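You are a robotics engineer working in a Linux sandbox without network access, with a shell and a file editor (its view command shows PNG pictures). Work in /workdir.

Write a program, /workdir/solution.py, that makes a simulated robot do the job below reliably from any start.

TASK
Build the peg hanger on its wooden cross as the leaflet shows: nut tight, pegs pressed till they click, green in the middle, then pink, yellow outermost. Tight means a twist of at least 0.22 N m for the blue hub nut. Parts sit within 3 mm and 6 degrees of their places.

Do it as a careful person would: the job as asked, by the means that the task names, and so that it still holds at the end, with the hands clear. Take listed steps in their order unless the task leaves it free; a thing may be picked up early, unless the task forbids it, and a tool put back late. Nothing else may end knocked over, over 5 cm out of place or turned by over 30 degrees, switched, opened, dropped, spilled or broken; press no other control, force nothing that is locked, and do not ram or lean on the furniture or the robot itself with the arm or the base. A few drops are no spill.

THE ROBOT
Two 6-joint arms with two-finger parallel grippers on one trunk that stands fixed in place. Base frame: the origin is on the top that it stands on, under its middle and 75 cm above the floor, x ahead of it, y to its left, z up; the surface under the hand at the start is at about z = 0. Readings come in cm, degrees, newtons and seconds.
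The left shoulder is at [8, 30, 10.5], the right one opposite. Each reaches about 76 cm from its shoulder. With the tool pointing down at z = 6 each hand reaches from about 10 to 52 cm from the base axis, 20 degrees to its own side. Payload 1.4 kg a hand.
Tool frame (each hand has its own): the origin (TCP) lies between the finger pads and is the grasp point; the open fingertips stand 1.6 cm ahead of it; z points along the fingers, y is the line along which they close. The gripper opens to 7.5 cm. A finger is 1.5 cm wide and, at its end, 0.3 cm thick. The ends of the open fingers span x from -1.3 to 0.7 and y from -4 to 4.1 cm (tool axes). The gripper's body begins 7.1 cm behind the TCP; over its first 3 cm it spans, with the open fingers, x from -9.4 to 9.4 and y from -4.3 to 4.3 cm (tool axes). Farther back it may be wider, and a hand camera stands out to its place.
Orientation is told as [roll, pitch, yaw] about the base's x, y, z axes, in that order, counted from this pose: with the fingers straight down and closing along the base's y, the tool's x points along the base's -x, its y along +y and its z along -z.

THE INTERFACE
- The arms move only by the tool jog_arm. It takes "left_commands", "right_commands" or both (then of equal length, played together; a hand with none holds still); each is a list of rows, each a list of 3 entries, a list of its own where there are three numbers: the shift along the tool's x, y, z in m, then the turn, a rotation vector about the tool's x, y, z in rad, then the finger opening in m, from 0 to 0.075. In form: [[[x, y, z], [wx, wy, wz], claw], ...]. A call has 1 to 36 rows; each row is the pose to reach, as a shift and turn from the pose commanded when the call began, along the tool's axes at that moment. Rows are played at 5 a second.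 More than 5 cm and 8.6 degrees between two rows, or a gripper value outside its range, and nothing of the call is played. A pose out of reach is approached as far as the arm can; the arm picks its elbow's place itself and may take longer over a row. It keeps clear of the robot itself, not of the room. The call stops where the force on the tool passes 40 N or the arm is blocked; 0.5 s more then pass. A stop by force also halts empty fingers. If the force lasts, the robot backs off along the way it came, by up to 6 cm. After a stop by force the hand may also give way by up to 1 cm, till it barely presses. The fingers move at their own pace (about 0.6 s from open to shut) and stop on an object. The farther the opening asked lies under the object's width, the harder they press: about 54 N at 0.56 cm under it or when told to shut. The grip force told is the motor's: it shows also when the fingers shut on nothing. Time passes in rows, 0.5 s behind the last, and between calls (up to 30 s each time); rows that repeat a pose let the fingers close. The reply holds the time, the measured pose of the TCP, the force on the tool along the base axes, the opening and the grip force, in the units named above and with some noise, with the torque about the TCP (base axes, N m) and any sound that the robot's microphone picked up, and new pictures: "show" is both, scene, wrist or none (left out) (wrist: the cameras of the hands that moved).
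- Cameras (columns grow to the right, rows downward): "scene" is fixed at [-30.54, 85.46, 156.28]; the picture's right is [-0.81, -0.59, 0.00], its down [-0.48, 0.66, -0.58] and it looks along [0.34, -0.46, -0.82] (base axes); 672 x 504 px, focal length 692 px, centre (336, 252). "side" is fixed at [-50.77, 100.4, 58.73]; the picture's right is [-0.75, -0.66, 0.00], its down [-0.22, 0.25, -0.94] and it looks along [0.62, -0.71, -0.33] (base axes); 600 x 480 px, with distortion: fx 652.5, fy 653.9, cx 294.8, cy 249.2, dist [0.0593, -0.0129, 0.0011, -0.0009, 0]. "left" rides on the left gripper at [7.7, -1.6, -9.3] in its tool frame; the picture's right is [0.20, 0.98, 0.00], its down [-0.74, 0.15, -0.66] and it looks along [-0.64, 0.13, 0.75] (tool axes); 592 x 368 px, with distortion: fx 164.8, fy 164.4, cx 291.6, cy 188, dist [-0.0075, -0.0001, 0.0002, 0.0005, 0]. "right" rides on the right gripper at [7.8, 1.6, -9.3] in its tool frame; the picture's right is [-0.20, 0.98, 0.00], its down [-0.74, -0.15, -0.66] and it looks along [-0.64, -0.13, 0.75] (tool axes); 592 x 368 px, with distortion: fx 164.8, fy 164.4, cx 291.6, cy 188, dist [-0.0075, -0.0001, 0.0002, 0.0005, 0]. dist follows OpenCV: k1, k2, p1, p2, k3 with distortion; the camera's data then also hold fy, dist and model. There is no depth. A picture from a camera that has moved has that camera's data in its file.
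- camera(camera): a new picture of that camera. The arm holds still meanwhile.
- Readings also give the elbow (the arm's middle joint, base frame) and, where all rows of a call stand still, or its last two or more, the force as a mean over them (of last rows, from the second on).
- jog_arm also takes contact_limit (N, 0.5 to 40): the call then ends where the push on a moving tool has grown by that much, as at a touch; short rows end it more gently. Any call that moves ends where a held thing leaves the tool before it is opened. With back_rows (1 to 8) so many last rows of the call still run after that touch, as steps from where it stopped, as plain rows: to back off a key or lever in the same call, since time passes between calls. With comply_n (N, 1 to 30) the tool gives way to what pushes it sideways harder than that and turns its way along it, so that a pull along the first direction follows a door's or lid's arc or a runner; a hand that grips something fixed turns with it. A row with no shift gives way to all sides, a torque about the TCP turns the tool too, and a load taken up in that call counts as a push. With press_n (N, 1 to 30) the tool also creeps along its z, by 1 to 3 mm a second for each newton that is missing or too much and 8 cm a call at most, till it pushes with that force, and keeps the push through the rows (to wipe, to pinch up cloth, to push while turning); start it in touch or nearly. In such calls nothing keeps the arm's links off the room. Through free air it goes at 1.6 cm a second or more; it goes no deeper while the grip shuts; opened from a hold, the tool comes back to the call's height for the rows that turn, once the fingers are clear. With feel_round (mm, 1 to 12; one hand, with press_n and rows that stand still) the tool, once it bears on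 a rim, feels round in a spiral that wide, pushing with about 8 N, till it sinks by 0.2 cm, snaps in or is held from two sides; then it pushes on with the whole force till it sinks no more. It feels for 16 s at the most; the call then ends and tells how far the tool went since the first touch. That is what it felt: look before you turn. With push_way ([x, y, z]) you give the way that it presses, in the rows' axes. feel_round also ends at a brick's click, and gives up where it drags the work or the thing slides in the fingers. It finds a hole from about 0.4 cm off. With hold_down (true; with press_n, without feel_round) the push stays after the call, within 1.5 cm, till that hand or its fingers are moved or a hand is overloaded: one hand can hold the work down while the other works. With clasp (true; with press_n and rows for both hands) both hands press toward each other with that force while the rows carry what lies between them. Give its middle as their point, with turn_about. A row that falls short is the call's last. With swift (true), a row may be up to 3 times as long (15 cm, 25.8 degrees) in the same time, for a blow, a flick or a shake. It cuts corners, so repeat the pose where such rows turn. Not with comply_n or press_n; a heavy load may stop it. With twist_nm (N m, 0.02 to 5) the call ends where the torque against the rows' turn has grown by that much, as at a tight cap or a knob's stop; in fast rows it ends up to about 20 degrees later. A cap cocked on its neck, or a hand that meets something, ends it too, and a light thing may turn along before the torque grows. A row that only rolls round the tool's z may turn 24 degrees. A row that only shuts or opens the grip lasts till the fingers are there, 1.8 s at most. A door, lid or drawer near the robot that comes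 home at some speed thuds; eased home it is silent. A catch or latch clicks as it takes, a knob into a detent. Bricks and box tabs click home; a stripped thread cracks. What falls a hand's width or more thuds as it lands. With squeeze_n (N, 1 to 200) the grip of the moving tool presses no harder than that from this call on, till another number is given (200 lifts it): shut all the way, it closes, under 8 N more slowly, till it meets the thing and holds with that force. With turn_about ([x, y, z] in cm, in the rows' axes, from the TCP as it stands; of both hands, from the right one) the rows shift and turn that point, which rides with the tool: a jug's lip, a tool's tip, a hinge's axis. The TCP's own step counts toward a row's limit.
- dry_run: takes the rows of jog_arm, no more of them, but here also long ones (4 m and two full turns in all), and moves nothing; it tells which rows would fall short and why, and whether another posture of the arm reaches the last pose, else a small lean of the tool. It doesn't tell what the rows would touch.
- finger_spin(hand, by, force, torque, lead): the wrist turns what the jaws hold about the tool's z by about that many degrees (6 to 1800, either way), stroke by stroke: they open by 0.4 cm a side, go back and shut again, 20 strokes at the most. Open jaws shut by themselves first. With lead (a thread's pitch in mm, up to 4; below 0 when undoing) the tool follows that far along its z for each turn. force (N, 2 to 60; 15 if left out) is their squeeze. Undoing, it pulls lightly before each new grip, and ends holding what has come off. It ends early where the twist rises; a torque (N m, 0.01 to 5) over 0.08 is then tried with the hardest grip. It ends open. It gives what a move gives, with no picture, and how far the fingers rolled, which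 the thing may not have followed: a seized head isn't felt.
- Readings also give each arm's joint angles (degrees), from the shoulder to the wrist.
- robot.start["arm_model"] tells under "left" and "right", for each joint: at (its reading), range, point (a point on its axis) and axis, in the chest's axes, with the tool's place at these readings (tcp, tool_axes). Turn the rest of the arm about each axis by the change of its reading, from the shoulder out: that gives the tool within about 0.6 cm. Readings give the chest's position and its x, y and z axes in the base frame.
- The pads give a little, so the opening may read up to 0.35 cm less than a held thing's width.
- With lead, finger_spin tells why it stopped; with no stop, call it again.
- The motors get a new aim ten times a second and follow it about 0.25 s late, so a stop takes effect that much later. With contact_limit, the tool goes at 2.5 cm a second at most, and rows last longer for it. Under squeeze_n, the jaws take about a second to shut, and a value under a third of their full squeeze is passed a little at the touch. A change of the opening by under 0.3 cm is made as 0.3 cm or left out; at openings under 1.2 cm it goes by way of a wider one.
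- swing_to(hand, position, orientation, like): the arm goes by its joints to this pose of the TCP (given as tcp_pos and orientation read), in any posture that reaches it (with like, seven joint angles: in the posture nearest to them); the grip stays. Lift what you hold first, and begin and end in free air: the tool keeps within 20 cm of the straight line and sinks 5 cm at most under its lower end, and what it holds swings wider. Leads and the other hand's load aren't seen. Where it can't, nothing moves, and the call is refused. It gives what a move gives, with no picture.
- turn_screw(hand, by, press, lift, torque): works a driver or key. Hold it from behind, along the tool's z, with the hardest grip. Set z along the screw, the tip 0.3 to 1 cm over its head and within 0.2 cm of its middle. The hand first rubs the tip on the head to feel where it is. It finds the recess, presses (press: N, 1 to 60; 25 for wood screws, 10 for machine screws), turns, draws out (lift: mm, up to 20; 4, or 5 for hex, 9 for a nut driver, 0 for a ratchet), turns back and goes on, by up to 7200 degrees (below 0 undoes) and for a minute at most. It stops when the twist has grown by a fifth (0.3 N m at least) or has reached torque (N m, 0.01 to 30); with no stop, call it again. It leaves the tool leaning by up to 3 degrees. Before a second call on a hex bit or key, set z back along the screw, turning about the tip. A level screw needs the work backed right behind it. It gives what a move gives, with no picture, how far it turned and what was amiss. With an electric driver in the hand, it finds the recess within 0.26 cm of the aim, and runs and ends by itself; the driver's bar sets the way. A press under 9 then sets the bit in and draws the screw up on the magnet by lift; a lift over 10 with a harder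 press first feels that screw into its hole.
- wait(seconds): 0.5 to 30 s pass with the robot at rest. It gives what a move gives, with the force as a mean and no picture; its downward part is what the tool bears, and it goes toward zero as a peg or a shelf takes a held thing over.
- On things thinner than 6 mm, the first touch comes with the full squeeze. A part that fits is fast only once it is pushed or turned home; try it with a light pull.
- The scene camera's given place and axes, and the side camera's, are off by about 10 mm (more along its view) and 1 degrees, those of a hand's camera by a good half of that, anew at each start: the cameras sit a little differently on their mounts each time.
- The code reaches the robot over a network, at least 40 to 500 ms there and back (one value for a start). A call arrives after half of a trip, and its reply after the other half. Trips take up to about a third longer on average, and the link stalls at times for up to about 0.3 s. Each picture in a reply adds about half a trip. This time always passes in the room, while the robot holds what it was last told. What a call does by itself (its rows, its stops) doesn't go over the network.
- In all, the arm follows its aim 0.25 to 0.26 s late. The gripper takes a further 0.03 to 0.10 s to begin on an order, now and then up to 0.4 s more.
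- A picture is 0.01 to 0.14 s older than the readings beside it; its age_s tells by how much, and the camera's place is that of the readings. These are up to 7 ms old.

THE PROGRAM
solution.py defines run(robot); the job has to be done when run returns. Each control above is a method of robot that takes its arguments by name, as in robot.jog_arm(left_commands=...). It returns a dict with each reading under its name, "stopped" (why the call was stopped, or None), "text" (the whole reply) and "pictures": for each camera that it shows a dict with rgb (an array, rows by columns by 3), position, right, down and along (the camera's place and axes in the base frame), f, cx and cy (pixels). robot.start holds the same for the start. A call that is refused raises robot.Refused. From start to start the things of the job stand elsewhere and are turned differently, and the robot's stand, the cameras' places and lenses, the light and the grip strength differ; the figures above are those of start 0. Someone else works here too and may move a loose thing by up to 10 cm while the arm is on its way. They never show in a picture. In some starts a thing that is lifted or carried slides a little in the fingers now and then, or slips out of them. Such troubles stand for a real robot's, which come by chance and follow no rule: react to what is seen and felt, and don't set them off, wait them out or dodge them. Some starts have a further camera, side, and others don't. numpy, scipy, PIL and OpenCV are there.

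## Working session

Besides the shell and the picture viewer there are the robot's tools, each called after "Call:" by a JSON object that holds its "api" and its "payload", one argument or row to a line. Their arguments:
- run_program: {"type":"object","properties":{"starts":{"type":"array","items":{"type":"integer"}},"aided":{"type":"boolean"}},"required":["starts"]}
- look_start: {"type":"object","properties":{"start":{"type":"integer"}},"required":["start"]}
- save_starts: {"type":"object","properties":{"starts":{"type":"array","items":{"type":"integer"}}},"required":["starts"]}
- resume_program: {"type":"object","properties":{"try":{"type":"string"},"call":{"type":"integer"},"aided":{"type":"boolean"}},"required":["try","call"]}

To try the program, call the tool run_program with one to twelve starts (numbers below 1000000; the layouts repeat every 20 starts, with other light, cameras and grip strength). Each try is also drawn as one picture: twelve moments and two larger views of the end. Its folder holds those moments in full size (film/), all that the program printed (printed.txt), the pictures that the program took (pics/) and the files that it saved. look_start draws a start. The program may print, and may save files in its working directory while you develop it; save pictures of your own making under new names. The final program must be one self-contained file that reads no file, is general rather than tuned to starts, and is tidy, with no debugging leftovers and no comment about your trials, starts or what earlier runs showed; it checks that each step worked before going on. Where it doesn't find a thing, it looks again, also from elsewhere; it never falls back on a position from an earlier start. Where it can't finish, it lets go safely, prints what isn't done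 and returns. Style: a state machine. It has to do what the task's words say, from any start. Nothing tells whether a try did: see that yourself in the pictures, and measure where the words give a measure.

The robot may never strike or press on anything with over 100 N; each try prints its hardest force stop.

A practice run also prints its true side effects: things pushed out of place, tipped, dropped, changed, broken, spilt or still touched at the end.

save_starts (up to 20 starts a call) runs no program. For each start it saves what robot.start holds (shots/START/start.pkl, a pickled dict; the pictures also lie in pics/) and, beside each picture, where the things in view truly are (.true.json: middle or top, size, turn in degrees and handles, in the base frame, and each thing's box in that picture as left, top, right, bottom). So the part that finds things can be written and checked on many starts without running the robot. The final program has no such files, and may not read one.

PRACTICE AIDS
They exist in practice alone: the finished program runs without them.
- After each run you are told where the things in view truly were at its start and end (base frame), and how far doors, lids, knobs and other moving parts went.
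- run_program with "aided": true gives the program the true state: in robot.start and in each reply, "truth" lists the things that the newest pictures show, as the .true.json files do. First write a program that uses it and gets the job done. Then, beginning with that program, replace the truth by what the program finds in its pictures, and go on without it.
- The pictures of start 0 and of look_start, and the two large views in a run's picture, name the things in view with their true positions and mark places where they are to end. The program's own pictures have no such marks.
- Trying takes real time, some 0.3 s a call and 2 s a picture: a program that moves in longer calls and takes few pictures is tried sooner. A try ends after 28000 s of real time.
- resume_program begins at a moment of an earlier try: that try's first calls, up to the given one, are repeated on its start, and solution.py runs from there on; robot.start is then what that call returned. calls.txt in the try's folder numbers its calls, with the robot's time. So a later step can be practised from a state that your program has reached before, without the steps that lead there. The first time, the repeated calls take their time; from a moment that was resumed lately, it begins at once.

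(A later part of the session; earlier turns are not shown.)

```bash
cd /workdir; cat src/35_find.py src/45_cell.py src/50_plan.py
```

```text
# ---------------------------------------------------------------------------
# Vision: finding things without a close guess
# ---------------------------------------------------------------------------
def board_guesses(pictures, count=4):
    """Likely poses of the board in the robot's frame, from the colours around its outline."""
    marks = [((x, y, MAT_TOP), MAT) for x in np.linspace(-11.5, 11.5, 7) for y in np.linspace(-34, 34, 18)
             if abs(y) > 14 or abs(x) > 5]
    marks += [((x, y, 0), TABLE) for x in (-19, -15.5, 15.3) for y in np.linspace(-36, 36, 19)]
    marks += [((x, y, 0), TABLE) for x in np.linspace(-14, 6, 8) for y in (-42, -38, 38, 42)]
    marks += [((x, y, HUB_TOP), BLUE) for r in (1.5, 3.5) for x, y in arc(0, 0, r)]
    marks += [(apply(q, (r, 0, z)), WOOD) for q in QUARTERS for r in (6, 8.5, 11) for z in (3, 6.5)]
    points, colours = np.array([m[0] for m in marks], float), np.array([m[1] for m in marks])
    grid = np.array(list(itertools.product(np.arange(20, 48, 1.25), np.arange(-22, 28, 1.25))))
    maps = [cv2.GaussianBlur(p.chance_map(2), None, 1.5) for p in pictures]
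    scored = []
    for yaw in np.arange(-30, 31, 3):
        world = points @ rot(EZ, yaw).T + np.c_[grid, 0 * grid[:, 0]][:, None]
        score = np.zeros(len(grid))
        for picture, chance in zip(pictures, maps):
            pixels = picture.pixels(world)
            shown = picture.inside(pixels, 1)
            cell = np.where(shown[..., None], pixels / 2, 0).astype(int)
            here = chance[cell[..., 1], cell[..., 0]]
            right = np.take_along_axis(here, colours[None, :, None], 2)[..., 0]
            wrong = here[..., :WHITE].sum(2) - right
            score += (shown * (right - 1.5 * wrong)).sum(1)
        scored += [(s, x, y, yaw) for s, (x, y) in zip(score, grid)]
    guesses = []
    for _, x, y, yaw in sorted(scored, reverse=True)[:2000]:
        place = pose((x, y, 0), rot(EZ, yaw))
        if len(guesses) < count and all(max(np.divide(gap(place, g), (3, 7))) > 1 for g in guesses):
            guesses.append(place)
    return guesses


def colour_search(picture, others, place, info, seed):
    """Pose of the board near `place` whose colours agree best with the picture.

    `info` tells how well `place` is known, about the axes of the frame that it is given in.
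    """
    random, doubt = np.random.default_rng(seed), np.linalg.inv(info)
    chance = picture.chance_map(2)
    pixels, _, _, _ = picture.marks(others, 2)
    chance[tuple((pixels[:, ::-1] / 2).astype(int).T)] = 0
    worth = 2 * chance - chance[..., :WHITE].sum(2, keepdims=True)
    to_camera, best = inverse(picture.pose), np.zeros((1, 6))
    for count, scale, blur in ((6000, 1.0, 5), (2500, 0.4, 4), (2000, 0.2, 2.5), (1500, 0.1, 1.5)):
        now = from_twist(best[0]) @ place
        _, points, colour, _ = picture.marks([(BOARD, now), (HUB, now), (ROOM, now)], 7)
        chosen = np.concatenate([random.permutation(np.flatnonzero(colour == c))[:n]
                                 for c, n in ((TABLE, 100), (MAT, 150), (WOOD, 100), (BLUE, 50))])
        points = apply(inverse(from_twist(best[0])), points[chosen])
        twists = best[random.integers(len(best), size=count)] + scale * random.multivariate_normal(
            np.zeros(6), doubt, count)
        turns = to_camera[:3, :3] @ Rotation.from_rotvec(twists[:, 3:]).as_matrix()
        pixels = picture.project(points @ turns.transpose(0, 2, 1) + apply(to_camera, twists[:, None, :3]))
        shown = picture.inside(pixels, 1)
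        cell = np.where(shown[..., None], pixels / 2, 0).astype(int)
        smooth = ndimage.gaussian_filter(worth, (blur, blur, 0))
        score = (shown * smooth[cell[..., 1], cell[..., 0], colour[chosen]]).sum(1)
        best = twists[np.argsort(((twists @ info) * twists).sum(1) - score)[:25]]
    return from_twist(best[0]) @ place


class Evidence:
    """Where one picture shows a colour that the known bodies don't account for."""
    STEP = 3

    def __init__(self, picture, bodies, colour):
        self.picture = picture
        grid = np.stack(np.meshgrid(*(np.arange(0.0, n, self.STEP) for n in picture.size)), -1)
        depth, shown, _ = (a.reshape(grid.shape[:2]) for a in picture.render(bodies, grid.reshape(-1, 2)))
        self.depth = ndimage.median_filter(depth, 3)
        chance = picture.chance_map()
        self.worth = chance[..., colour] + chance[..., BLUE:DARK].sum(2) - 1
        rows, columns = (np.round(np.arange(n) / self.STEP).astype(int).clip(0, m - 1)
                         for n, m in zip(self.worth.shape, shown.shape))
        taken = ndimage.binary_dilation(np.isin(shown, (colour, DARK, OTHER)))[rows][:, columns]
        self.worth[taken] = np.minimum(self.worth[taken], 0)
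        self.ground = self.depth[rows][:, columns]

    def seeds(self):
        """Rays that show the colour, and where they end on the known bodies."""
        rows, columns = np.nonzero(ndimage.binary_opening(self.worth > 0.5, np.ones((2, 2))) & (self.ground < 75))
        rays = self.picture.rays(np.c_[columns, rows])
        ends = self.picture.pose[:3, 3] + rays * self.ground[rows, columns, None]
        return rays[rays[:, 2] < -0.2], ends[rays[:, 2] < -0.2]

    def vote(self, points, worth):
        """The worth at each of these points; nothing where it is hidden or out of the picture."""
        pixels = self.picture.pixels(points)
        shown = self.picture.inside(pixels, 2)
        pixels[~shown] = 0
        cell = np.round(pixels).astype(int)
        shown &= np.linalg.norm(points - self.picture.pose[:3, 3], axis=-1) < self.ground[cell[..., 1], cell[..., 0]] + 0.3
        return shown * sample(worth, pixels)

    def strike(self, points, radius):
        """Forget what shows within `radius` cm of these points."""
        mask = np.zeros(self.worth.shape, np.uint8)
        for x, y, z in apply(inverse(self.picture.pose), points):
            if z > 3:
                centre = self.picture.project(np.array([x, y, z]))
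                cv2.circle(mask, np.round(centre).astype(int).tolist(), int(radius * self.picture.focal[0] / z + 1.5), 1, -1)
        self.worth[mask > 0] = np.minimum(self.worth[mask > 0], 0)


def part_guess(kind, evidence, random):
    """The pose of a part of this kind that covers the most of the colour left; None without any."""
    rays, ends = (np.vstack(a) for a in zip(*(e.seeds() for e in evidence)))
    if len(rays) < 20:
        return None
    core, rests, count = kind.core - kind.middle, np.array(kind.rests), 5000
    tilts = random.normal(size=(count, 3)) * random.choice((0.03, 0.15, 1.0), (count, 1)) * (1, 1, 0)
    turns = (Rotation.from_rotvec(tilts) * Rotation.from_rotvec(random.uniform(-np.pi, np.pi, (count, 1)) * EZ)
             ).as_matrix() @ rests[random.integers(-4, len(rests), count).clip(0)]
    spokes, seeds = core @ turns.transpose(0, 2, 1), random.integers(len(rays), size=count)
    anchors = spokes[np.arange(count), random.integers(len(core), size=count)]
    heights = anchors[:, 2] - spokes[:, :, 2].min(1) + random.uniform(0.3, 1.6, count)
    middles = ends[seeds] + rays[seeds] * (heights / rays[seeds, 2])[:, None] - anchors
    for blur, scatter in ((2.5, 0.7), (1.8, 0.4), (1.2, 0.25), (0.8, 0.12), (0.8, 0)):
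        points = core @ turns.transpose(0, 2, 1) + middles[:, None]
        score = sum(e.vote(points, cv2.GaussianBlur(e.worth, None, blur)).mean(1) for e in evidence)
        score += 0.3 * (turns[:, 2] @ kind.ups.T).max(1)
        order = np.argsort(-score)
        best = order[np.linalg.norm(middles[order] - middles[order[0]], axis=1) < 4][:25]
        chosen = np.r_[best, random.choice(best, 700)]
        noise = random.normal(size=(len(chosen), 6)) * scatter * (np.arange(len(chosen)) >= len(best))[:, None]
        middles, turns = middles[chosen] + noise[:, :3], Rotation.from_rotvec(noise[:, 3:] / 4).as_matrix() @ turns[chosen]
    return pose(middles[0], turns[0]) @ pose(-kind.middle)


def fit_part(kind, pictures, bodies, place, info, frame=None, reaches=(8, 4, 2.5), start=None):
    """Fit one part, among other bodies, to pictures that are posed in the board's frame."""
    return Fit([(picture, bodies + picture.hands) for picture in pictures], [(kind.shape, pose())],
               place, info, frame, reaches, spacing=2, start=start)


def settled(kind, place, bodies):
    """The nearest pose in which a part rests on what lies under it."""
    own = kind.shape.points[::2]
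    ceiling = apply(place, own)[:, 2] + 0.5
    up = place[:3, :3] @ kind.ups[(kind.ups @ place[2, :3]).argmax()]
    place = turned(place, apply(place, kind.middle), np.cross(up, EZ) + 1e-9, angle(up, EZ))
    for _ in range(3):
        points, middle = apply(place, own), apply(place, kind.middle)
        rays = unit(points - middle - 300 * EZ)
        floor = middle[2] + 300 + rays[:, 2] * trace(bodies, middle + 300 * EZ, rays)[0]
        floor = np.where(floor < ceiling, floor, floor.clip(max=MAT_TOP)).clip(0) + 0.05
        rises = np.c_[np.ones(len(own)), np.cross(points - middle, EZ)[:, :2]]
        x = optimize.linprog((1, 0, 0), -rises, points[:, 2] - floor, bounds=[(None, None)] + [(-0.2, 0.2)] * 2).x
        place = pose(middle) @ from_twist(np.r_[0, 0, x, 0]) @ pose(-middle) @ place
    return place


def best_likeness(kind, pictures, bodies, place, trust=0.0):
    """The best fit among the poses in which a loose part looks much as it does at `place`.

    Poses at rest are preferred, and `place` itself by the share `trust`.
    """
    def fit(start, rests, reaches):
        start = settled(kind, start, bodies) if rests else start
        info = spread((0.5, 0.5, 0.05), (1, 1, 6)) if rests else spread(0.5, 6)
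        new = fit_part(kind, pictures, bodies, start, info, pose(apply(start, kind.middle)), reaches)
        same = gap(nearest_alike(kind, new.place, place), place)[1] < 25
        new.merit = (new.score + 10) * (1 + 0.15 * rests + trust * same + 0.2 * min(new.place[2, 2], 0))
        return new

    fits = sorted((fit(place @ like, False, (5, 2.5)) for like in kind.likes), key=lambda f: -f.merit)
    fits = fits[:1] + [fit(f.place, True, (4, 2)) for f in fits[:4]]
    return max(fits, key=lambda f: f.merit)


def find_parts(kind, count, pictures, bodies):
    """Poses of up to `count` parts of this kind that the pictures show besides the known bodies."""
    evidence = [Evidence(picture, bodies + picture.hands, kind.colour) for picture in pictures]
    random, found = np.random.default_rng(len(bodies)), []
    for _ in range(count + 4):
        guess = part_guess(kind, evidence, random) if len(found) < count else None
        if guess is None:
            break
        fit = best_likeness(kind, pictures, bodies + [(kind.shape, place) for place in found], guess)
        core = apply(fit.place, kind.core)[None]
        votes = sorted(e.vote(core, e.worth).mean() for e in evidence)
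        real = fit.support > 0.55 and fit.hits > 30 and votes[-2] > 0.2
        if real:
            found.append(fit.place)
        for e in evidence:
            e.strike(apply(fit.place if real else guess, kind.core), 1.0 if real else 0.5)
    return found
# ---------------------------------------------------------------------------
# The robot and everything that it knows of
# ---------------------------------------------------------------------------
class Cell:
    def __init__(self, robot):
        self.robot, self.readings, self.clicks = robot, robot.start, 0
        self.hands = [Hand(self, side) for side in ('left', 'right')]
        self.hub = Part(HUB_KIND, pose())
        self.seats = leaflet(Seat(HUB_KIND, None, pose(), self.hub))
        self.parts = [self.hub]

    def call(self, control, **arguments):
        try:
            self.readings = getattr(self.robot, control)(**arguments)
        except self.robot.Refused as refusal:
            raise Trouble(f'{control} was refused: {refusal}') from refusal
        self.clicks += any(sound in str(self.readings.get('heard')) for sound in ('snap', 'click'))
        for hand in self.hands:
            hand.shot = (self.readings.get('pictures') or {}).get(hand.side)
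        return self.readings

    def other(self, hand):
        return self.hands[hand is self.hands[0]]

    def lying(self, without=None):
        held = [hand.part for hand in self.hands]
        return [part for part in self.parts if part is not without and part not in held]

    def loose(self, kind=None):
        seated = [self.hub] + [seat.part for seat in self.seats]
        return [part for part in self.lying() if part not in seated and kind in (None, part.kind)]

    def missing(self, kind):
        return sum(seat.kind is kind for seat in self.seats) - sum(part.kind is kind for part in self.parts)

    def forget(self, part):
        self.parts.remove(part)
        for holder in self.seats + self.hands:
            if holder.part is part:
                holder.part = None

    def bodies(self, without=None):
        """All that shows in pictures but for the robot and its load, the board first."""
        return [(BOARD, pose()), (ROOM, pose())] + [(part.kind.shape, part.place) for part in self.lying(without)]

    def obstacles(self, without=None, ground=True):
        mast = np.mean([hand.calibration.base()[:3, 3] for hand in self.hands], 0) * (1, 1, 0)
        blocks = GROUND * ground + FURNITURE + [block(-7, 7, -7, 7, 0, 90, pose(mast), 7)]
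        if self.parts == [self.hub]:
            blocks.append(block(-14, 14, -36, 46, 0, 7.7))
        return Obstacles(blocks + [(part.place @ at, size) for part in self.lying(without) for at, size in part.kind.hull])

    def look(self):
        """Pictures of both hands."""
        if any(hand.shot is None for hand in self.hands):
            self.hands[0].jog([np.zeros(6)], self.hands)
        return [hand.look() for hand in self.hands]

    def look_around(self, spots, count, taken):
        """Pictures from the views that add most to what those in the list `taken` show of the spots."""
        views = [(hand, tool) for hand in self.hands for tool in hand.overviews]
        quality, lines = (np.concatenate(a) for a in zip(*(hand.coverage(hand.overviews, spots) for hand in self.hands)))
        gain, pictures = quality.copy(), []
        for k in range(len(taken) + count):
            if k == len(taken):
                taken.append(gain.sum(1).argmax())
            likeness = np.exp(((lines * lines[taken[k]]).sum(2) - 1) / 0.1)
            gain *= 1 - quality[taken[k]] * (0.5 + 0.5 * likeness)
        for hand, tool in (views[k] for k in sorted(taken[-count:], key=lambda k: views[k][1][1, 3])):
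            hand.opening = OPEN
            try:
                hand.travel(tool, [hand])
            except NoWay:
                continue
            pictures.append(hand.look())
        return [picture for picture in pictures if picture.located]

    def measure(self, part, pictures, info, reaches=(8, 4, 2.5)):
        """Fit a lying part near its known place, which is updated if the pictures bear the fit out."""
        bodies = self.bodies(part) + [body for hand in self.hands for body in hand.load(hand.tool())]
        fit = fit_part(part.kind, pictures, bodies, part.place, info, reaches=reaches)
        fit.good = fit.support > 0.5 and fit.hits > 15
        if fit.good:
            part.place = fit.place
        return fit

    def gauge(self, hand, pictures):
        """Measure how a part sits in the fingers, between which it may have slid and turned."""
        tool, place, bodies, best = hand.tool(), hand.held(), self.bodies(), None
        slides = [(0, 0, 0), (0, 0.8, 0)] + list(itertools.product((-0.7, 0.7), (0, 1), (0,))) + list(
            itertools.product((0,), (0, 1), (-12, 12, -25, 25)))
        for x, z, turn in slides:
            doubt = 1 if best is None else 4
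            fit = fit_part(hand.part.kind, pictures, bodies, place,
                           spread((0.2 * doubt, 0.07, 0.2 * doubt), (1, 3 * doubt, 1)), tool @ pose(0.8 * EZ), (10, 5, 2.5),
                           tool @ pose((x, 0, z), rot(EY, turn)) @ hand.grip)
            best = fit if best is None or fit.score > best.score + 3 else best
            if best.support > 0.75:
                break
        if best.support < 0.5 or best.hits < 15:
            raise Trouble(f'the {hand.part.kind.name} is not seen in the fingers')
        hand.grip = inverse(tool) @ best.place

    def watch(self, worker, tools, spot):
        """Have the idle hand look at `spot` from the side, clear of the worker at these poses.

        The last of the poses is that in which the worker is to be watched.
        """
        hand = self.other(worker)
        hand.opening = SHUT
        views = np.concatenate([hand.tool()[None], shifted(hand.side_views, spot)])
        cameras = views @ hand.mount
        lines = spot - cameras[:, :3, 3]
        seen = np.einsum('nij,ni->nj', cameras[:, :3, :3], lines)
        costs = (np.linalg.norm(lines, axis=1) / 4 - 3 * np.abs(unit(lines) @ tools[-1][:3, 1])
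                 - 3 * unit(lines)[:, 2] - 1.5 * (np.arange(len(views)) == 0))
        order = np.argsort(costs)
        order = order[(np.abs(seen[order, :2]) < seen[order, 2:] * (1.4, 0.85)).all(1)]
        bodies = self.bodies(worker.part) + [(gripper_shape(BAR_WIDTH), tools[-1])]
        points = spot + [(x, y, z) for x, y in arc(0, 0, 0.7, n=4) for z in (1.2, 2.2)]
        for view in itertools.islice(hand.free_poses(views[order], 2, worker.joints_at(np.array(tools))), 150):
            camera = (view @ hand.mount)[:3, 3]
            depth = trace(bodies + [(gripper_shape(SHUT), view)], camera, unit(points - camera))[0]
            if (depth > np.linalg.norm(points - camera, axis=1) - 1.8).mean() < 0.8:
                continue
            if gap(view, hand.tool())[0] < 0.01:
                return
            if hand.clearance(hand.joints_at(view[None]), self.obstacles(), SHUT)[0] > 1:
                return hand.travel(view)
        hand.rest()
# ---------------------------------------------------------------------------
# Choosing grasps
# ---------------------------------------------------------------------------
DETOUR = 14


@dataclass
class Plan:
    """A way to move a part: onto its seat or, without a seat, to a better place on the mat."""
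    cost: float
    hand: Hand
    part: Part
    seat: Seat
    grasp: np.ndarray  # the tool's pose in the part's frame
    width: float
    opening: float
    end: np.ndarray    # the part's pose when it is let go


def ways(cell, hand, part, seat, ends, end_costs, margin=2.2):
    """Yields the plans by which this hand can bring a part to one of these poses, easiest first."""
    if hand.part is part:
        costs, grasps, widths = np.zeros(1), inverse(hand.grip)[None], np.array([hand.reading('width')])
    else:
        costs, grasps, widths, proper = part.kind.grasps
        costs = np.where(proper | (seat is None), costs + hand.effort(part.place @ grasps), np.inf)
    pairs = np.argwhere((ends[:, 2, :3] @ grasps[:, :3, 2].T < -0.47) & np.isfinite(costs))
    end, grasp = np.random.default_rng(0).permutation(pairs)[:20000].T
    costs = costs[grasp] + end_costs[end] + hand.effort(ends[end] @ grasps[grasp], part.kind.force if seat else 0)
    order = np.argsort(costs)[:np.isfinite(costs).sum()]
    around, beside, taking = cell.obstacles(), cell.obstacles(part), {}
    for some in itertools.islice(batches(order, 30), 200):
        plans = []
        for width in np.unique(widths[grasp[some]]):
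            same = some[widths[grasp[some]] == width]
            new = [g for g in set(grasp[same]) if g not in taking]
            if new:
                taking.update(zip(new, hand.spare(part.place @ grasps[new], around, width + margin)
                                  if hand.part is not part else [np.inf]))
            same = [k for k in same if taking[grasp[k]] > 0]
            for k, spare in zip(same, hand.spare(ends[end[same]] @ grasps[grasp[same]], beside, width + 0.8) if same else ()):
                if spare > 0:
                    cost = costs[k] + 4 * max(0, 1 - min(spare, taking[grasp[k]])) ** 2
                    plans.append(Plan(cost, hand, part, seat, grasps[grasp[k]], width, min(width + margin, OPEN), ends[end[k]]))
        yield from sorted(plans, key=lambda plan: plan.cost)


def cheapest(plans):
    return min(filter(None, plans), key=lambda plan: plan.cost, default=None)


def direct(cell, hands, part, seat, margin=2.2):
    """The easiest plan that brings a part straight to a seat; None if there is none."""
    ends = seat.place() @ np.array([pose(turn=rot(EZ, yaw)) for yaw in part.kind.yaws])
    return cheapest(plan for hand in hands for plan in itertools.islice(
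        ways(cell, hand, part, seat, ends, np.zeros(len(ends)), margin), 20))


def detour(cell, hands, part, seat, margin=2.2):
    """A plan that lays a part upright on the mat, best where it can then be taken to its seat."""
    kind, obstacles = part.kind, cell.obstacles(part, ground=False)
    middle = kind.middle
    places = np.array([pose((x, y, MAT_TOP), rot(EZ, yaw)) @ pose(-middle * (1, 1, 0))
                       for x in (-10, -7, -3.5, 3.5, 8) for y in range(-30, 31, 3) for yaw in range(0, 360, 30)])
    points = np.array(kind.core) @ places[:, :3, :3].transpose(0, 2, 1) + places[:, None, :3, 3]
    room = obstacles.distance(points).min(1)
    free = (room > 2) & (np.abs(points[..., :2]) < (12, 34.5)).all((1, 2))
    places, room = places[free], room[free]
    _, grasps, _, proper = kind.grasps
    server = min(cell.hands, key=lambda hand: hand.effort(seat.place() @ grasps[proper], kind.force).min())
    far = np.linalg.norm(places[:, :2, 3] - server.calibration.base()[:2, 3], axis=1)
    topples = np.array([pose(middle, turn) @ pose(-middle) for _, turn in kind.topples])
    topples[:, 2, 3] -= (topples[:, 2, :3] @ kind.shape.corners.T).min(1) + topples[:, 2, 3]
    ends = (places[:, None] @ topples).reshape(-1, 4, 4)
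    costs = np.add.outer(np.abs(far - 32).clip(6) / 4 + 6 / room, [cost for cost, _ in kind.topples]).ravel()
    plans = sorted((plan for hand in hands for plan in itertools.islice(
        ways(cell, hand, part, None, ends, costs, margin), 60)), key=lambda plan: plan.cost)
    for plan in plans[::5]:
        place = places[np.abs(ends - plan.end).sum((1, 2)).argmin() // len(topples)]
        if direct(cell, cell.hands, Part(kind, place), seat):
            return plan
    return cheapest(plans)


def next_plan(cell, seat):
    """The plan for a seat that leaves the fittest parts for the other open seats of its kind."""
    parts = cell.loose(seat.kind)
    seats = [seat] + [s for s in cell.seats if s.kind is seat.kind and s.part is None and s is not seat]
    plans = {(s, part): direct(cell, cell.hands, part, s) for s in seats[:len(parts)] for part in parts}

    def total(order):
        costs = [plans[pair].cost if plans[pair] else DETOUR for pair in zip(seats, order)]
        return sum(costs) + costs[0] / 2

    parts = list(dict.fromkeys(order[0] for order in sorted(itertools.permutations(parts), key=total)))
    for margin, part, way in itertools.product((2.2, 1.2, 0.6), parts, (direct, detour)):
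        plan = way(cell, cell.hands, part, seat, margin)
        if plan:
            return plan
    raise Trouble(f'no {seat.kind.name} lies where a hand can take it')
```

```bash
cd /workdir; cat src/40_hand.py
```

```text
# ---------------------------------------------------------------------------
# One arm with its gripper and camera
# ---------------------------------------------------------------------------
LINK_BALLS, OPEN, SHUT = 12, 7.5, 0.0


class Trouble(Exception):
    """A step went wrong; the state machine decides how to go on."""


class NoWay(Trouble):
    """A hand can't get to a pose; it has not moved."""


class Hand:
    def __init__(self, cell, side):
        self.cell, self.side = cell, side
        start = cell.readings
        chest = pose(start['chest position'], np.array(start['chest axes']).T)
        self.shoulder = chest @ pose((*start['arm_model'][side]['point'][0][:2], 0))
        self.home = np.array([40.0 if side == 'left' else -40.0, -10, 85, 80, 0, 0])
        self.mount = inverse(self.read()) @ Picture(start['pictures'][side]).told
        self.mount_info, self.balance = spread(0.6, 0.6), np.zeros(3)
        self.calibration, self.bias = None, np.eye(4)
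        self.opening, self.shot = OPEN, start['pictures'][side]
        self.part, self.grip = None, None

    # --- where it is -------------------------------------------------------
    def reading(self, name):
        return self.cell.readings[f'{self.side}_{name}']

    def read(self):
        turn = Rotation.from_euler('xyz', self.reading('orientation'), degrees=True).as_matrix()
        return pose(self.reading('tcp_pos'), turn @ TOOL_DOWN)

    def joints(self):
        return joints_for(inverse(self.shoulder) @ self.read())

    def tool(self):
        return self.calibration.tool(self.joints()) @ self.bias

    def joints_at(self, tools):
        return self.calibration.joints(tools @ inverse(self.bias))

    def held(self):
        return self.tool() @ self.grip

    def holds(self, width):
        """Whether its fingers are shut on something about this wide."""
        return self.opening == SHUT and -0.4 < self.reading('width') - width < 0.3

    def gripper(self):
        return gripper_shape(round(self.reading('width'), 2))

    def bodies(self):
        """Gripper and links as they show in pictures."""
        return [(self.gripper(), self.tool())] + list(zip(LINKS, self.calibration.frames(self.joints())))

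    def load(self, tool):
        return [(self.part.kind.shape, tool @ self.grip)] if self.part else []

    def balls(self, joints, width, loaded=False):
        """Centres (poses by balls by 3) and radii of the balls that cover hand, camera and links."""
        frames, camera = self.calibration.frames(joints), apply(self.mount, (0, 0, -1.2))
        balls = [gripper_balls(round(width, 1)), [(*camera, 1.7), (*(camera * (0.6, 0.6, 1.12)), 1.3)]]
        if loaded and self.part:
            own = np.array(self.part.kind.balls, float)
            balls.append(np.c_[apply(self.grip, own[:, :3]), own[:, 3]])
        balls, at = np.vstack(balls), [f[:, None, :3, 3] for f in frames]
        links = [at[k] + (at[k + 1] - at[k]) * s for k in (1, 2, 3) for s in (0.1, 0.4, 0.7, 1)]
        centres = np.concatenate([balls[:, :3] @ frames[6][:, :3, :3].transpose(0, 2, 1) + at[6]] + links, 1)
        return centres, np.r_[balls[:, 3], np.full(LINK_BALLS, 4.8)]

    def free(self, joints, obstacles, width, loaded=False, rises=(0,)):
        """Free space (cm) around each ball at each of these joint readings, and the balls."""
        centres, radii = self.balls(joints, width, loaded)
        free = np.min([obstacles.distance(centres + rise * EZ) for rise in rises], 0)
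        foot = self.calibration.base()[:3, 3] - np.outer((0, 4, 8), EZ)
        own = np.concatenate([centres[:, -LINK_BALLS:-LINK_BALLS + 4], np.tile(foot, (len(joints), 1, 1))], 1)
        near = np.linalg.norm(centres[:, :-LINK_BALLS, None] - own[:, None], axis=3).min(2) - 5.2
        free[:, :-LINK_BALLS] = np.minimum(free[:, :-LINK_BALLS], near)
        return free - radii, centres, radii

    def clearance(self, joints, obstacles, width, other_joints=None):
        """Least free space at each of these joint readings, with its load and the other arm."""
        free, centres, radii = self.free(joints, obstacles, width, True)
        least, other = free.min(1), self.cell.other(self)
        theirs, sizes = other.balls(other.joints()[None] if other_joints is None else other_joints,
                                    other.reading('width'), True)
        mine, big = (radii > 1) | (np.arange(len(radii)) % 6 == 0), (sizes > 1) | (np.arange(len(sizes)) % 6 == 0)
        for there in theirs:
            apart = np.linalg.norm(centres[:, mine, None] - there[big], axis=3) - radii[mine, None] - sizes[big]
            least = np.minimum(least, apart.min((1, 2)) - 2.5)
        return least

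    def spare(self, tools, obstacles, width):
        """Least free space on the way down to each pose; finger tips may come nearer than the rest."""
        free, _, radii = self.free(self.joints_at(tools), obstacles, width, rises=(0, 1, 2.2, 3.5))
        return (free * np.where(radii < 0.2, 6, np.where(radii < 1.2, 2, 1))).min(1)

    def effort(self, tools, force=0):
        """Cost of working at each pose, lifting off it and pressing down there; inf where it can't."""
        lean = np.degrees(np.arccos(np.clip(-tools[..., 2, 2], -1, 1)))
        costs, upright = np.full(lean.shape, np.inf), lean < 62
        joints = self.joints_at(tools[upright])
        room = np.min([leeway(joints), 1.5 + leeway(self.joints_at(shifted(tools[upright], 1.6 * EZ))),
                       2 + leeway(joints + force * flex(joints, 0.8 * EZ))], 0)
        costs[upright] = np.where(room > 2, lean[upright] / 30 + 5 / np.maximum(room, 2), np.inf)
        return costs

    def raised(self, tool, rise):
        """The pose `rise` above a pose, leaning outward by as little as the arm's reach asks for."""
        tips = apply(tool, (0, 0, 1.2))
        axis = np.cross(tips - self.calibration.base()[:3, 3], EZ)
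        tools = shifted(np.array([turned(tool, tips, axis, lean) for lean in range(0, 31, 2)]), rise * EZ)
        return tools[np.minimum(leeway(self.joints_at(tools)), 1).argmax()]

    # --- seeing ------------------------------------------------------------
    def picture(self):
        """The newest picture of its camera, posed in the tool's frame."""
        if self.shot is None:
            self.jog([np.zeros(6)], [self])
        picture = Picture(self.shot, self.balance)
        picture.pose = self.mount
        return picture

    def find_mount(self):
        """Correct the camera's place on the hand by the outline of the fingers."""
        picture, fits = self.picture(), []
        for shift in ((0, 0, 0), (0.8, 0, 0), (-0.8, 0, 0), (0, 0.8, 0), (0, -0.8, 0)):
            fits.append(Fit([(picture, [])], [(self.gripper(), pose())], pose(), self.mount_info, self.mount,
                            (20, 12, 6, 3, 2), start=pose(shift)))
            if fits[-1].support > 0.85:
                break
        fit = max(fits, key=lambda f: f.support)
        if fit.support > 0.6:
            self.mount, self.mount_info = inverse(fit.place) @ self.mount, fit.info
        return fit.support > 0.6

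    def look(self, lost=False):
        """Take a picture, locate the tool by the board in it, and pose it in the board's frame."""
        picture, joints, other = self.picture(), self.joints(), self.cell.other(self)
        forecast, info = inverse(self.calibration.tool(joints)), self.calibration.info(joints)
        own = [(self.gripper(), pose())] + self.load(pose())
        group = self.cell.bodies() + other.bodies() + other.load(other.tool())
        fit, start = None, forecast
        for attempt in range(3 if lost else 2):
            if lost:
                start = colour_search(picture, own, forecast, info / 1.5, attempt)
            picture.rebalance(own + [(shape, start @ place) for shape, place in group])
            reaches = (16, 10, 6, 3, 2) if lost or attempt else (7, 3.5, 2)
            new = Fit([(picture, own)], group, forecast, info, pose(), reaches, start=start)
            fit = new if fit is None or new.hits > fit.hits else fit
            if fit.support > 0.7:
                break
        picture.located = fit.support > (0.7 if lost else 0.5) and fit.hits > (200 if lost else 40)
        if picture.located:
            self.calibration.learn(joints, inverse(fit.place), fit.info)
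            self.bias = inverse(fit.place @ self.calibration.tool(joints))
            self.balance = picture.balance
        picture.pose, picture.hands = self.tool() @ self.mount, self.bodies() + other.bodies()
        self.shot = None
        return picture

    # --- moving ------------------------------------------------------------
    def jog(self, twists, show=(), **options):
        """Play rows that count from the commanded pose; returns whether a twist ended them.

        The hands in `show` take a picture afterwards.
        """
        def rows(hand):
            return [[(x[:3] / 100).tolist(), x[3:].tolist(), hand.opening / 100] for x in np.array(twists) * (hand is self)]

        commands = {f'{hand.side}_commands': rows(hand) for hand in (self, *show)}
        stopped = self.cell.call('jog_arm', show='wrist' if show else 'none', **commands, **options)['stopped']
        if stopped and not ('twist_nm' in options and 'torque grew' in stopped):
            raise Trouble(stopped)
        return bool(stopped)

    def play(self, path, show=(), **options):
        """Run through these joint readings; returns whether a twist ended that."""
        if np.isnan(path).any():
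            raise NoWay(f'a pose is out of the {self.side} hand\'s reach')
        targets = list(self.shoulder @ chain(np.vstack([path] + [path[-1]] * bool(show)))[-1])
        while targets:
            back = inverse(self.read())
            twists = list(itertools.takewhile(lambda x: np.linalg.norm(x[3:]) < 2.6,
                                              (to_twist(back @ t) for t in targets[:36])))
            targets = targets[len(twists):]
            if self.jog(twists, () if targets else show, **options):
                return True
        return False

    def glide(self, target, step=1.5, show=()):
        """Move straight to a true pose of the tool, `step` cm a row."""
        now = self.tool()
        length, turn = gap(now, target)
        count, twist = int(max(length / step, turn / 5)) + 1, to_twist(inverse(now) @ target)
        tools = np.array([now @ from_twist(twist * k / count) for k in range(1, count + 1)])
        self.play(self.joints_at(tools), show)

    def fingers(self, opening, squeeze=200):
        self.opening = opening
        self.jog([np.zeros(6)], squeeze_n=squeeze)

    def push(self, point, forces, until=lambda: False):
        """Bear straight down at a point with each force in turn, then take the force off again."""
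        joints = self.joints()
        give, borne = flex(joints, apply(inverse(self.tool()), point)), 0
        for force in [*forces, 0]:
            if force and until():
                continue
            ramp = np.linspace(borne, force, 2 + int(abs(force - borne) / 4))
            tools = chain(joints + np.outer(np.r_[ramp, force], give))[-1]
            self.jog([to_twist(inverse(tools[0]) @ tool) for tool in tools[1:]])
            borne = force

    def route(self, goal):
        """Joint readings, a row apart, that lead to `goal` clear of everything."""
        start, obstacles = self.joints(), self.cell.obstacles()
        width, best = max(self.opening, self.reading('width')), None
        ends = self.clearance(np.array([start, goal]), obstacles, width)
        lifts = sorted(itertools.product((0, 7, 14, 22, 32, 45), repeat=2), key=sum)
        for via, (first, last) in itertools.product(([], [self.home]), lifts):
            stops = [start, start - first * np.eye(6)[1], *via, goal - last * np.eye(6)[1], goal]
            path = np.vstack([np.linspace(a, b, 2 + int(np.abs((b - a) * (1, 1, 1, 0.6, 0.6, 0.3)).max() / 1.5))[1:]
                              for a, b in zip(stops, stops[1:])])
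            if path[:, 1].min() < JOINT_LOW[1]:
                continue
            steps = np.diff(self.balls(np.vstack([start, path]), width, True)[0][:, :-LINK_BALLS], axis=0)
            way = np.linalg.norm(steps, axis=2).max(1).cumsum()
            need = np.minimum(np.minimum(ends[0] - 0.2 + 0.1 * way, ends[1] - 0.2 + 0.1 * (way[-1] - way)), 2.5)
            free = self.clearance(path, obstacles, width)
            if best is None or (free - need).min() > best[0]:
                best = (free - need).min(), path, free
            if best[0] > -0.05:
                break
        margin, path, free = best
        if margin < -0.05 and free.min() < min(ends.min() - 0.6, 0.3):
            raise NoWay(f'the {self.side} hand finds no clear way')
        tools = chain(np.vstack([start, path]))[-1]
        steps = np.array([gap(a, b) for a, b in zip(tools, tools[1:])])
        rows = np.r_[0, np.maximum(steps[:, 0] / np.clip(1 + free, 1.2, 4.0), steps[:, 1] / 7).cumsum()]
        at = np.linspace(0, rows[-1], int(rows[-1]) + 2)[1:]
        return np.array([np.interp(at, rows, column) for column in np.vstack([start, path]).T]).T

    def travel(self, target, show=()):
        """Go to a true pose of the tool through free air; the other hand makes way if it has to."""
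        self.bias = np.eye(4)
        goal = self.joints_at(target)
        if leeway(goal) < -0.9:
            raise NoWay(f'a pose is out of the {self.side} hand\'s reach')
        try:
            path = self.route(goal)
        except NoWay:
            self.cell.other(self).rest()
            path = self.route(goal)
        self.play(np.vstack([path, goal]), show)

    def rest(self):
        """Draw back to its own side, above the table."""
        self.bias = np.eye(4)
        self.play(self.route(self.home))

    # --- places to look from -----------------------------------------------
    def free_poses(self, tools, room, other_joints=None):
        """Those of the poses, in their order, that it reaches with `room` cm to spare all round."""
        joints, obstacles = self.joints_at(tools), self.cell.obstacles()
        for some in batches(np.flatnonzero(leeway(joints) > 4), 20):
            yield from tools[some[self.clearance(joints[some], obstacles, self.opening, other_joints) > room]]

    def view(self, spot, distance, roll=0, room=2.5):
        """Go to where the camera sees `spot` past the finger tips, and take a picture."""
        out = unit((spot - self.calibration.base()[:3, 3]) * (1, 1, 0))
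        choices = [(tilt / 10 + abs(turn - roll) / 20 + (d - distance) / 2,
                    pose(spot, rot(np.cross(out, EZ), tilt) @ rot(EZ, heading(out) - turn) @ TOOL_DOWN) @ pose((0, 0, -d)))
                   for tilt in range(0, 61, 6) for turn in range(-100, 101, 20) for d in distance + np.arange(0, 13, 3)]
        for tool in self.free_poses(np.array([tool for _, tool in sorted(choices, key=lambda c: c[0])]), room):
            return self.travel(tool, [self])
        raise NoWay(f'the {self.side} hand finds no place to look from')

    def coverage(self, tools, spots):
        """How well (0 to 1) its camera sees each spot from each pose, and along which lines."""
        cameras = tools @ self.mount
        lines = spots - cameras[:, None, :3, 3]
        rays = unit(lines) @ cameras[:, :3, :3]
        shown = (np.abs(rays[..., :2]) < rays[..., 2:] * (1.55, 0.97)).all(-1)
        shown[shown] = np.isinf(gripper_shape(OPEN).cast(self.mount[:3, 3], rays[shown] @ self.mount[:3, :3].T)[0])
        return shown * np.clip((55 - np.linalg.norm(lines, axis=2)) / 30, 0, 1), unit(lines)

    def overviews(self):
        """Tool poses that it reaches well above its half of the table."""
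        tools = []
        for x, y, z in itertools.product((-16, -10, -4, 2, 8), range(8, 45, 6), (15, 20)):
            at = np.array([x, y if self.side == 'left' else -y, z + 4 * (y < 15)])
            out = (at - self.calibration.base()[:3, 3]) * (1, 1, 0)
            tools += [pose(at, rot(np.cross(out, EZ), lean) @ rot(EZ, heading(out) + roll) @ TOOL_DOWN)
                      for lean in (-12, 0, 15, 30) for roll in (-75, -35, 0, 35, 75)]
        return np.array(tools)[leeway(self.joints_at(np.array(tools))) > 5]

    def side_views(self):
        """Tool poses, about the origin, whose camera sees it from the side and beside the fingers."""
        tools = []
        for bearing, off, tilt in itertools.product(range(0, 360, 15), (45, -45), (0, 15, 30)):
            turn = rot(EZ, bearing + 180 + off) @ rot(EY, -tilt) @ TOOL_DOWN
            tools += [pose(distance * way - turn @ self.mount[:3, 3], turn)
                      for way in (rot(EZ, bearing) @ rot(EY, -rise) @ EX for rise in (10, 20, 32))
                      for distance in (20, 24, 28, 33, 40)]
        return np.array(tools)
```

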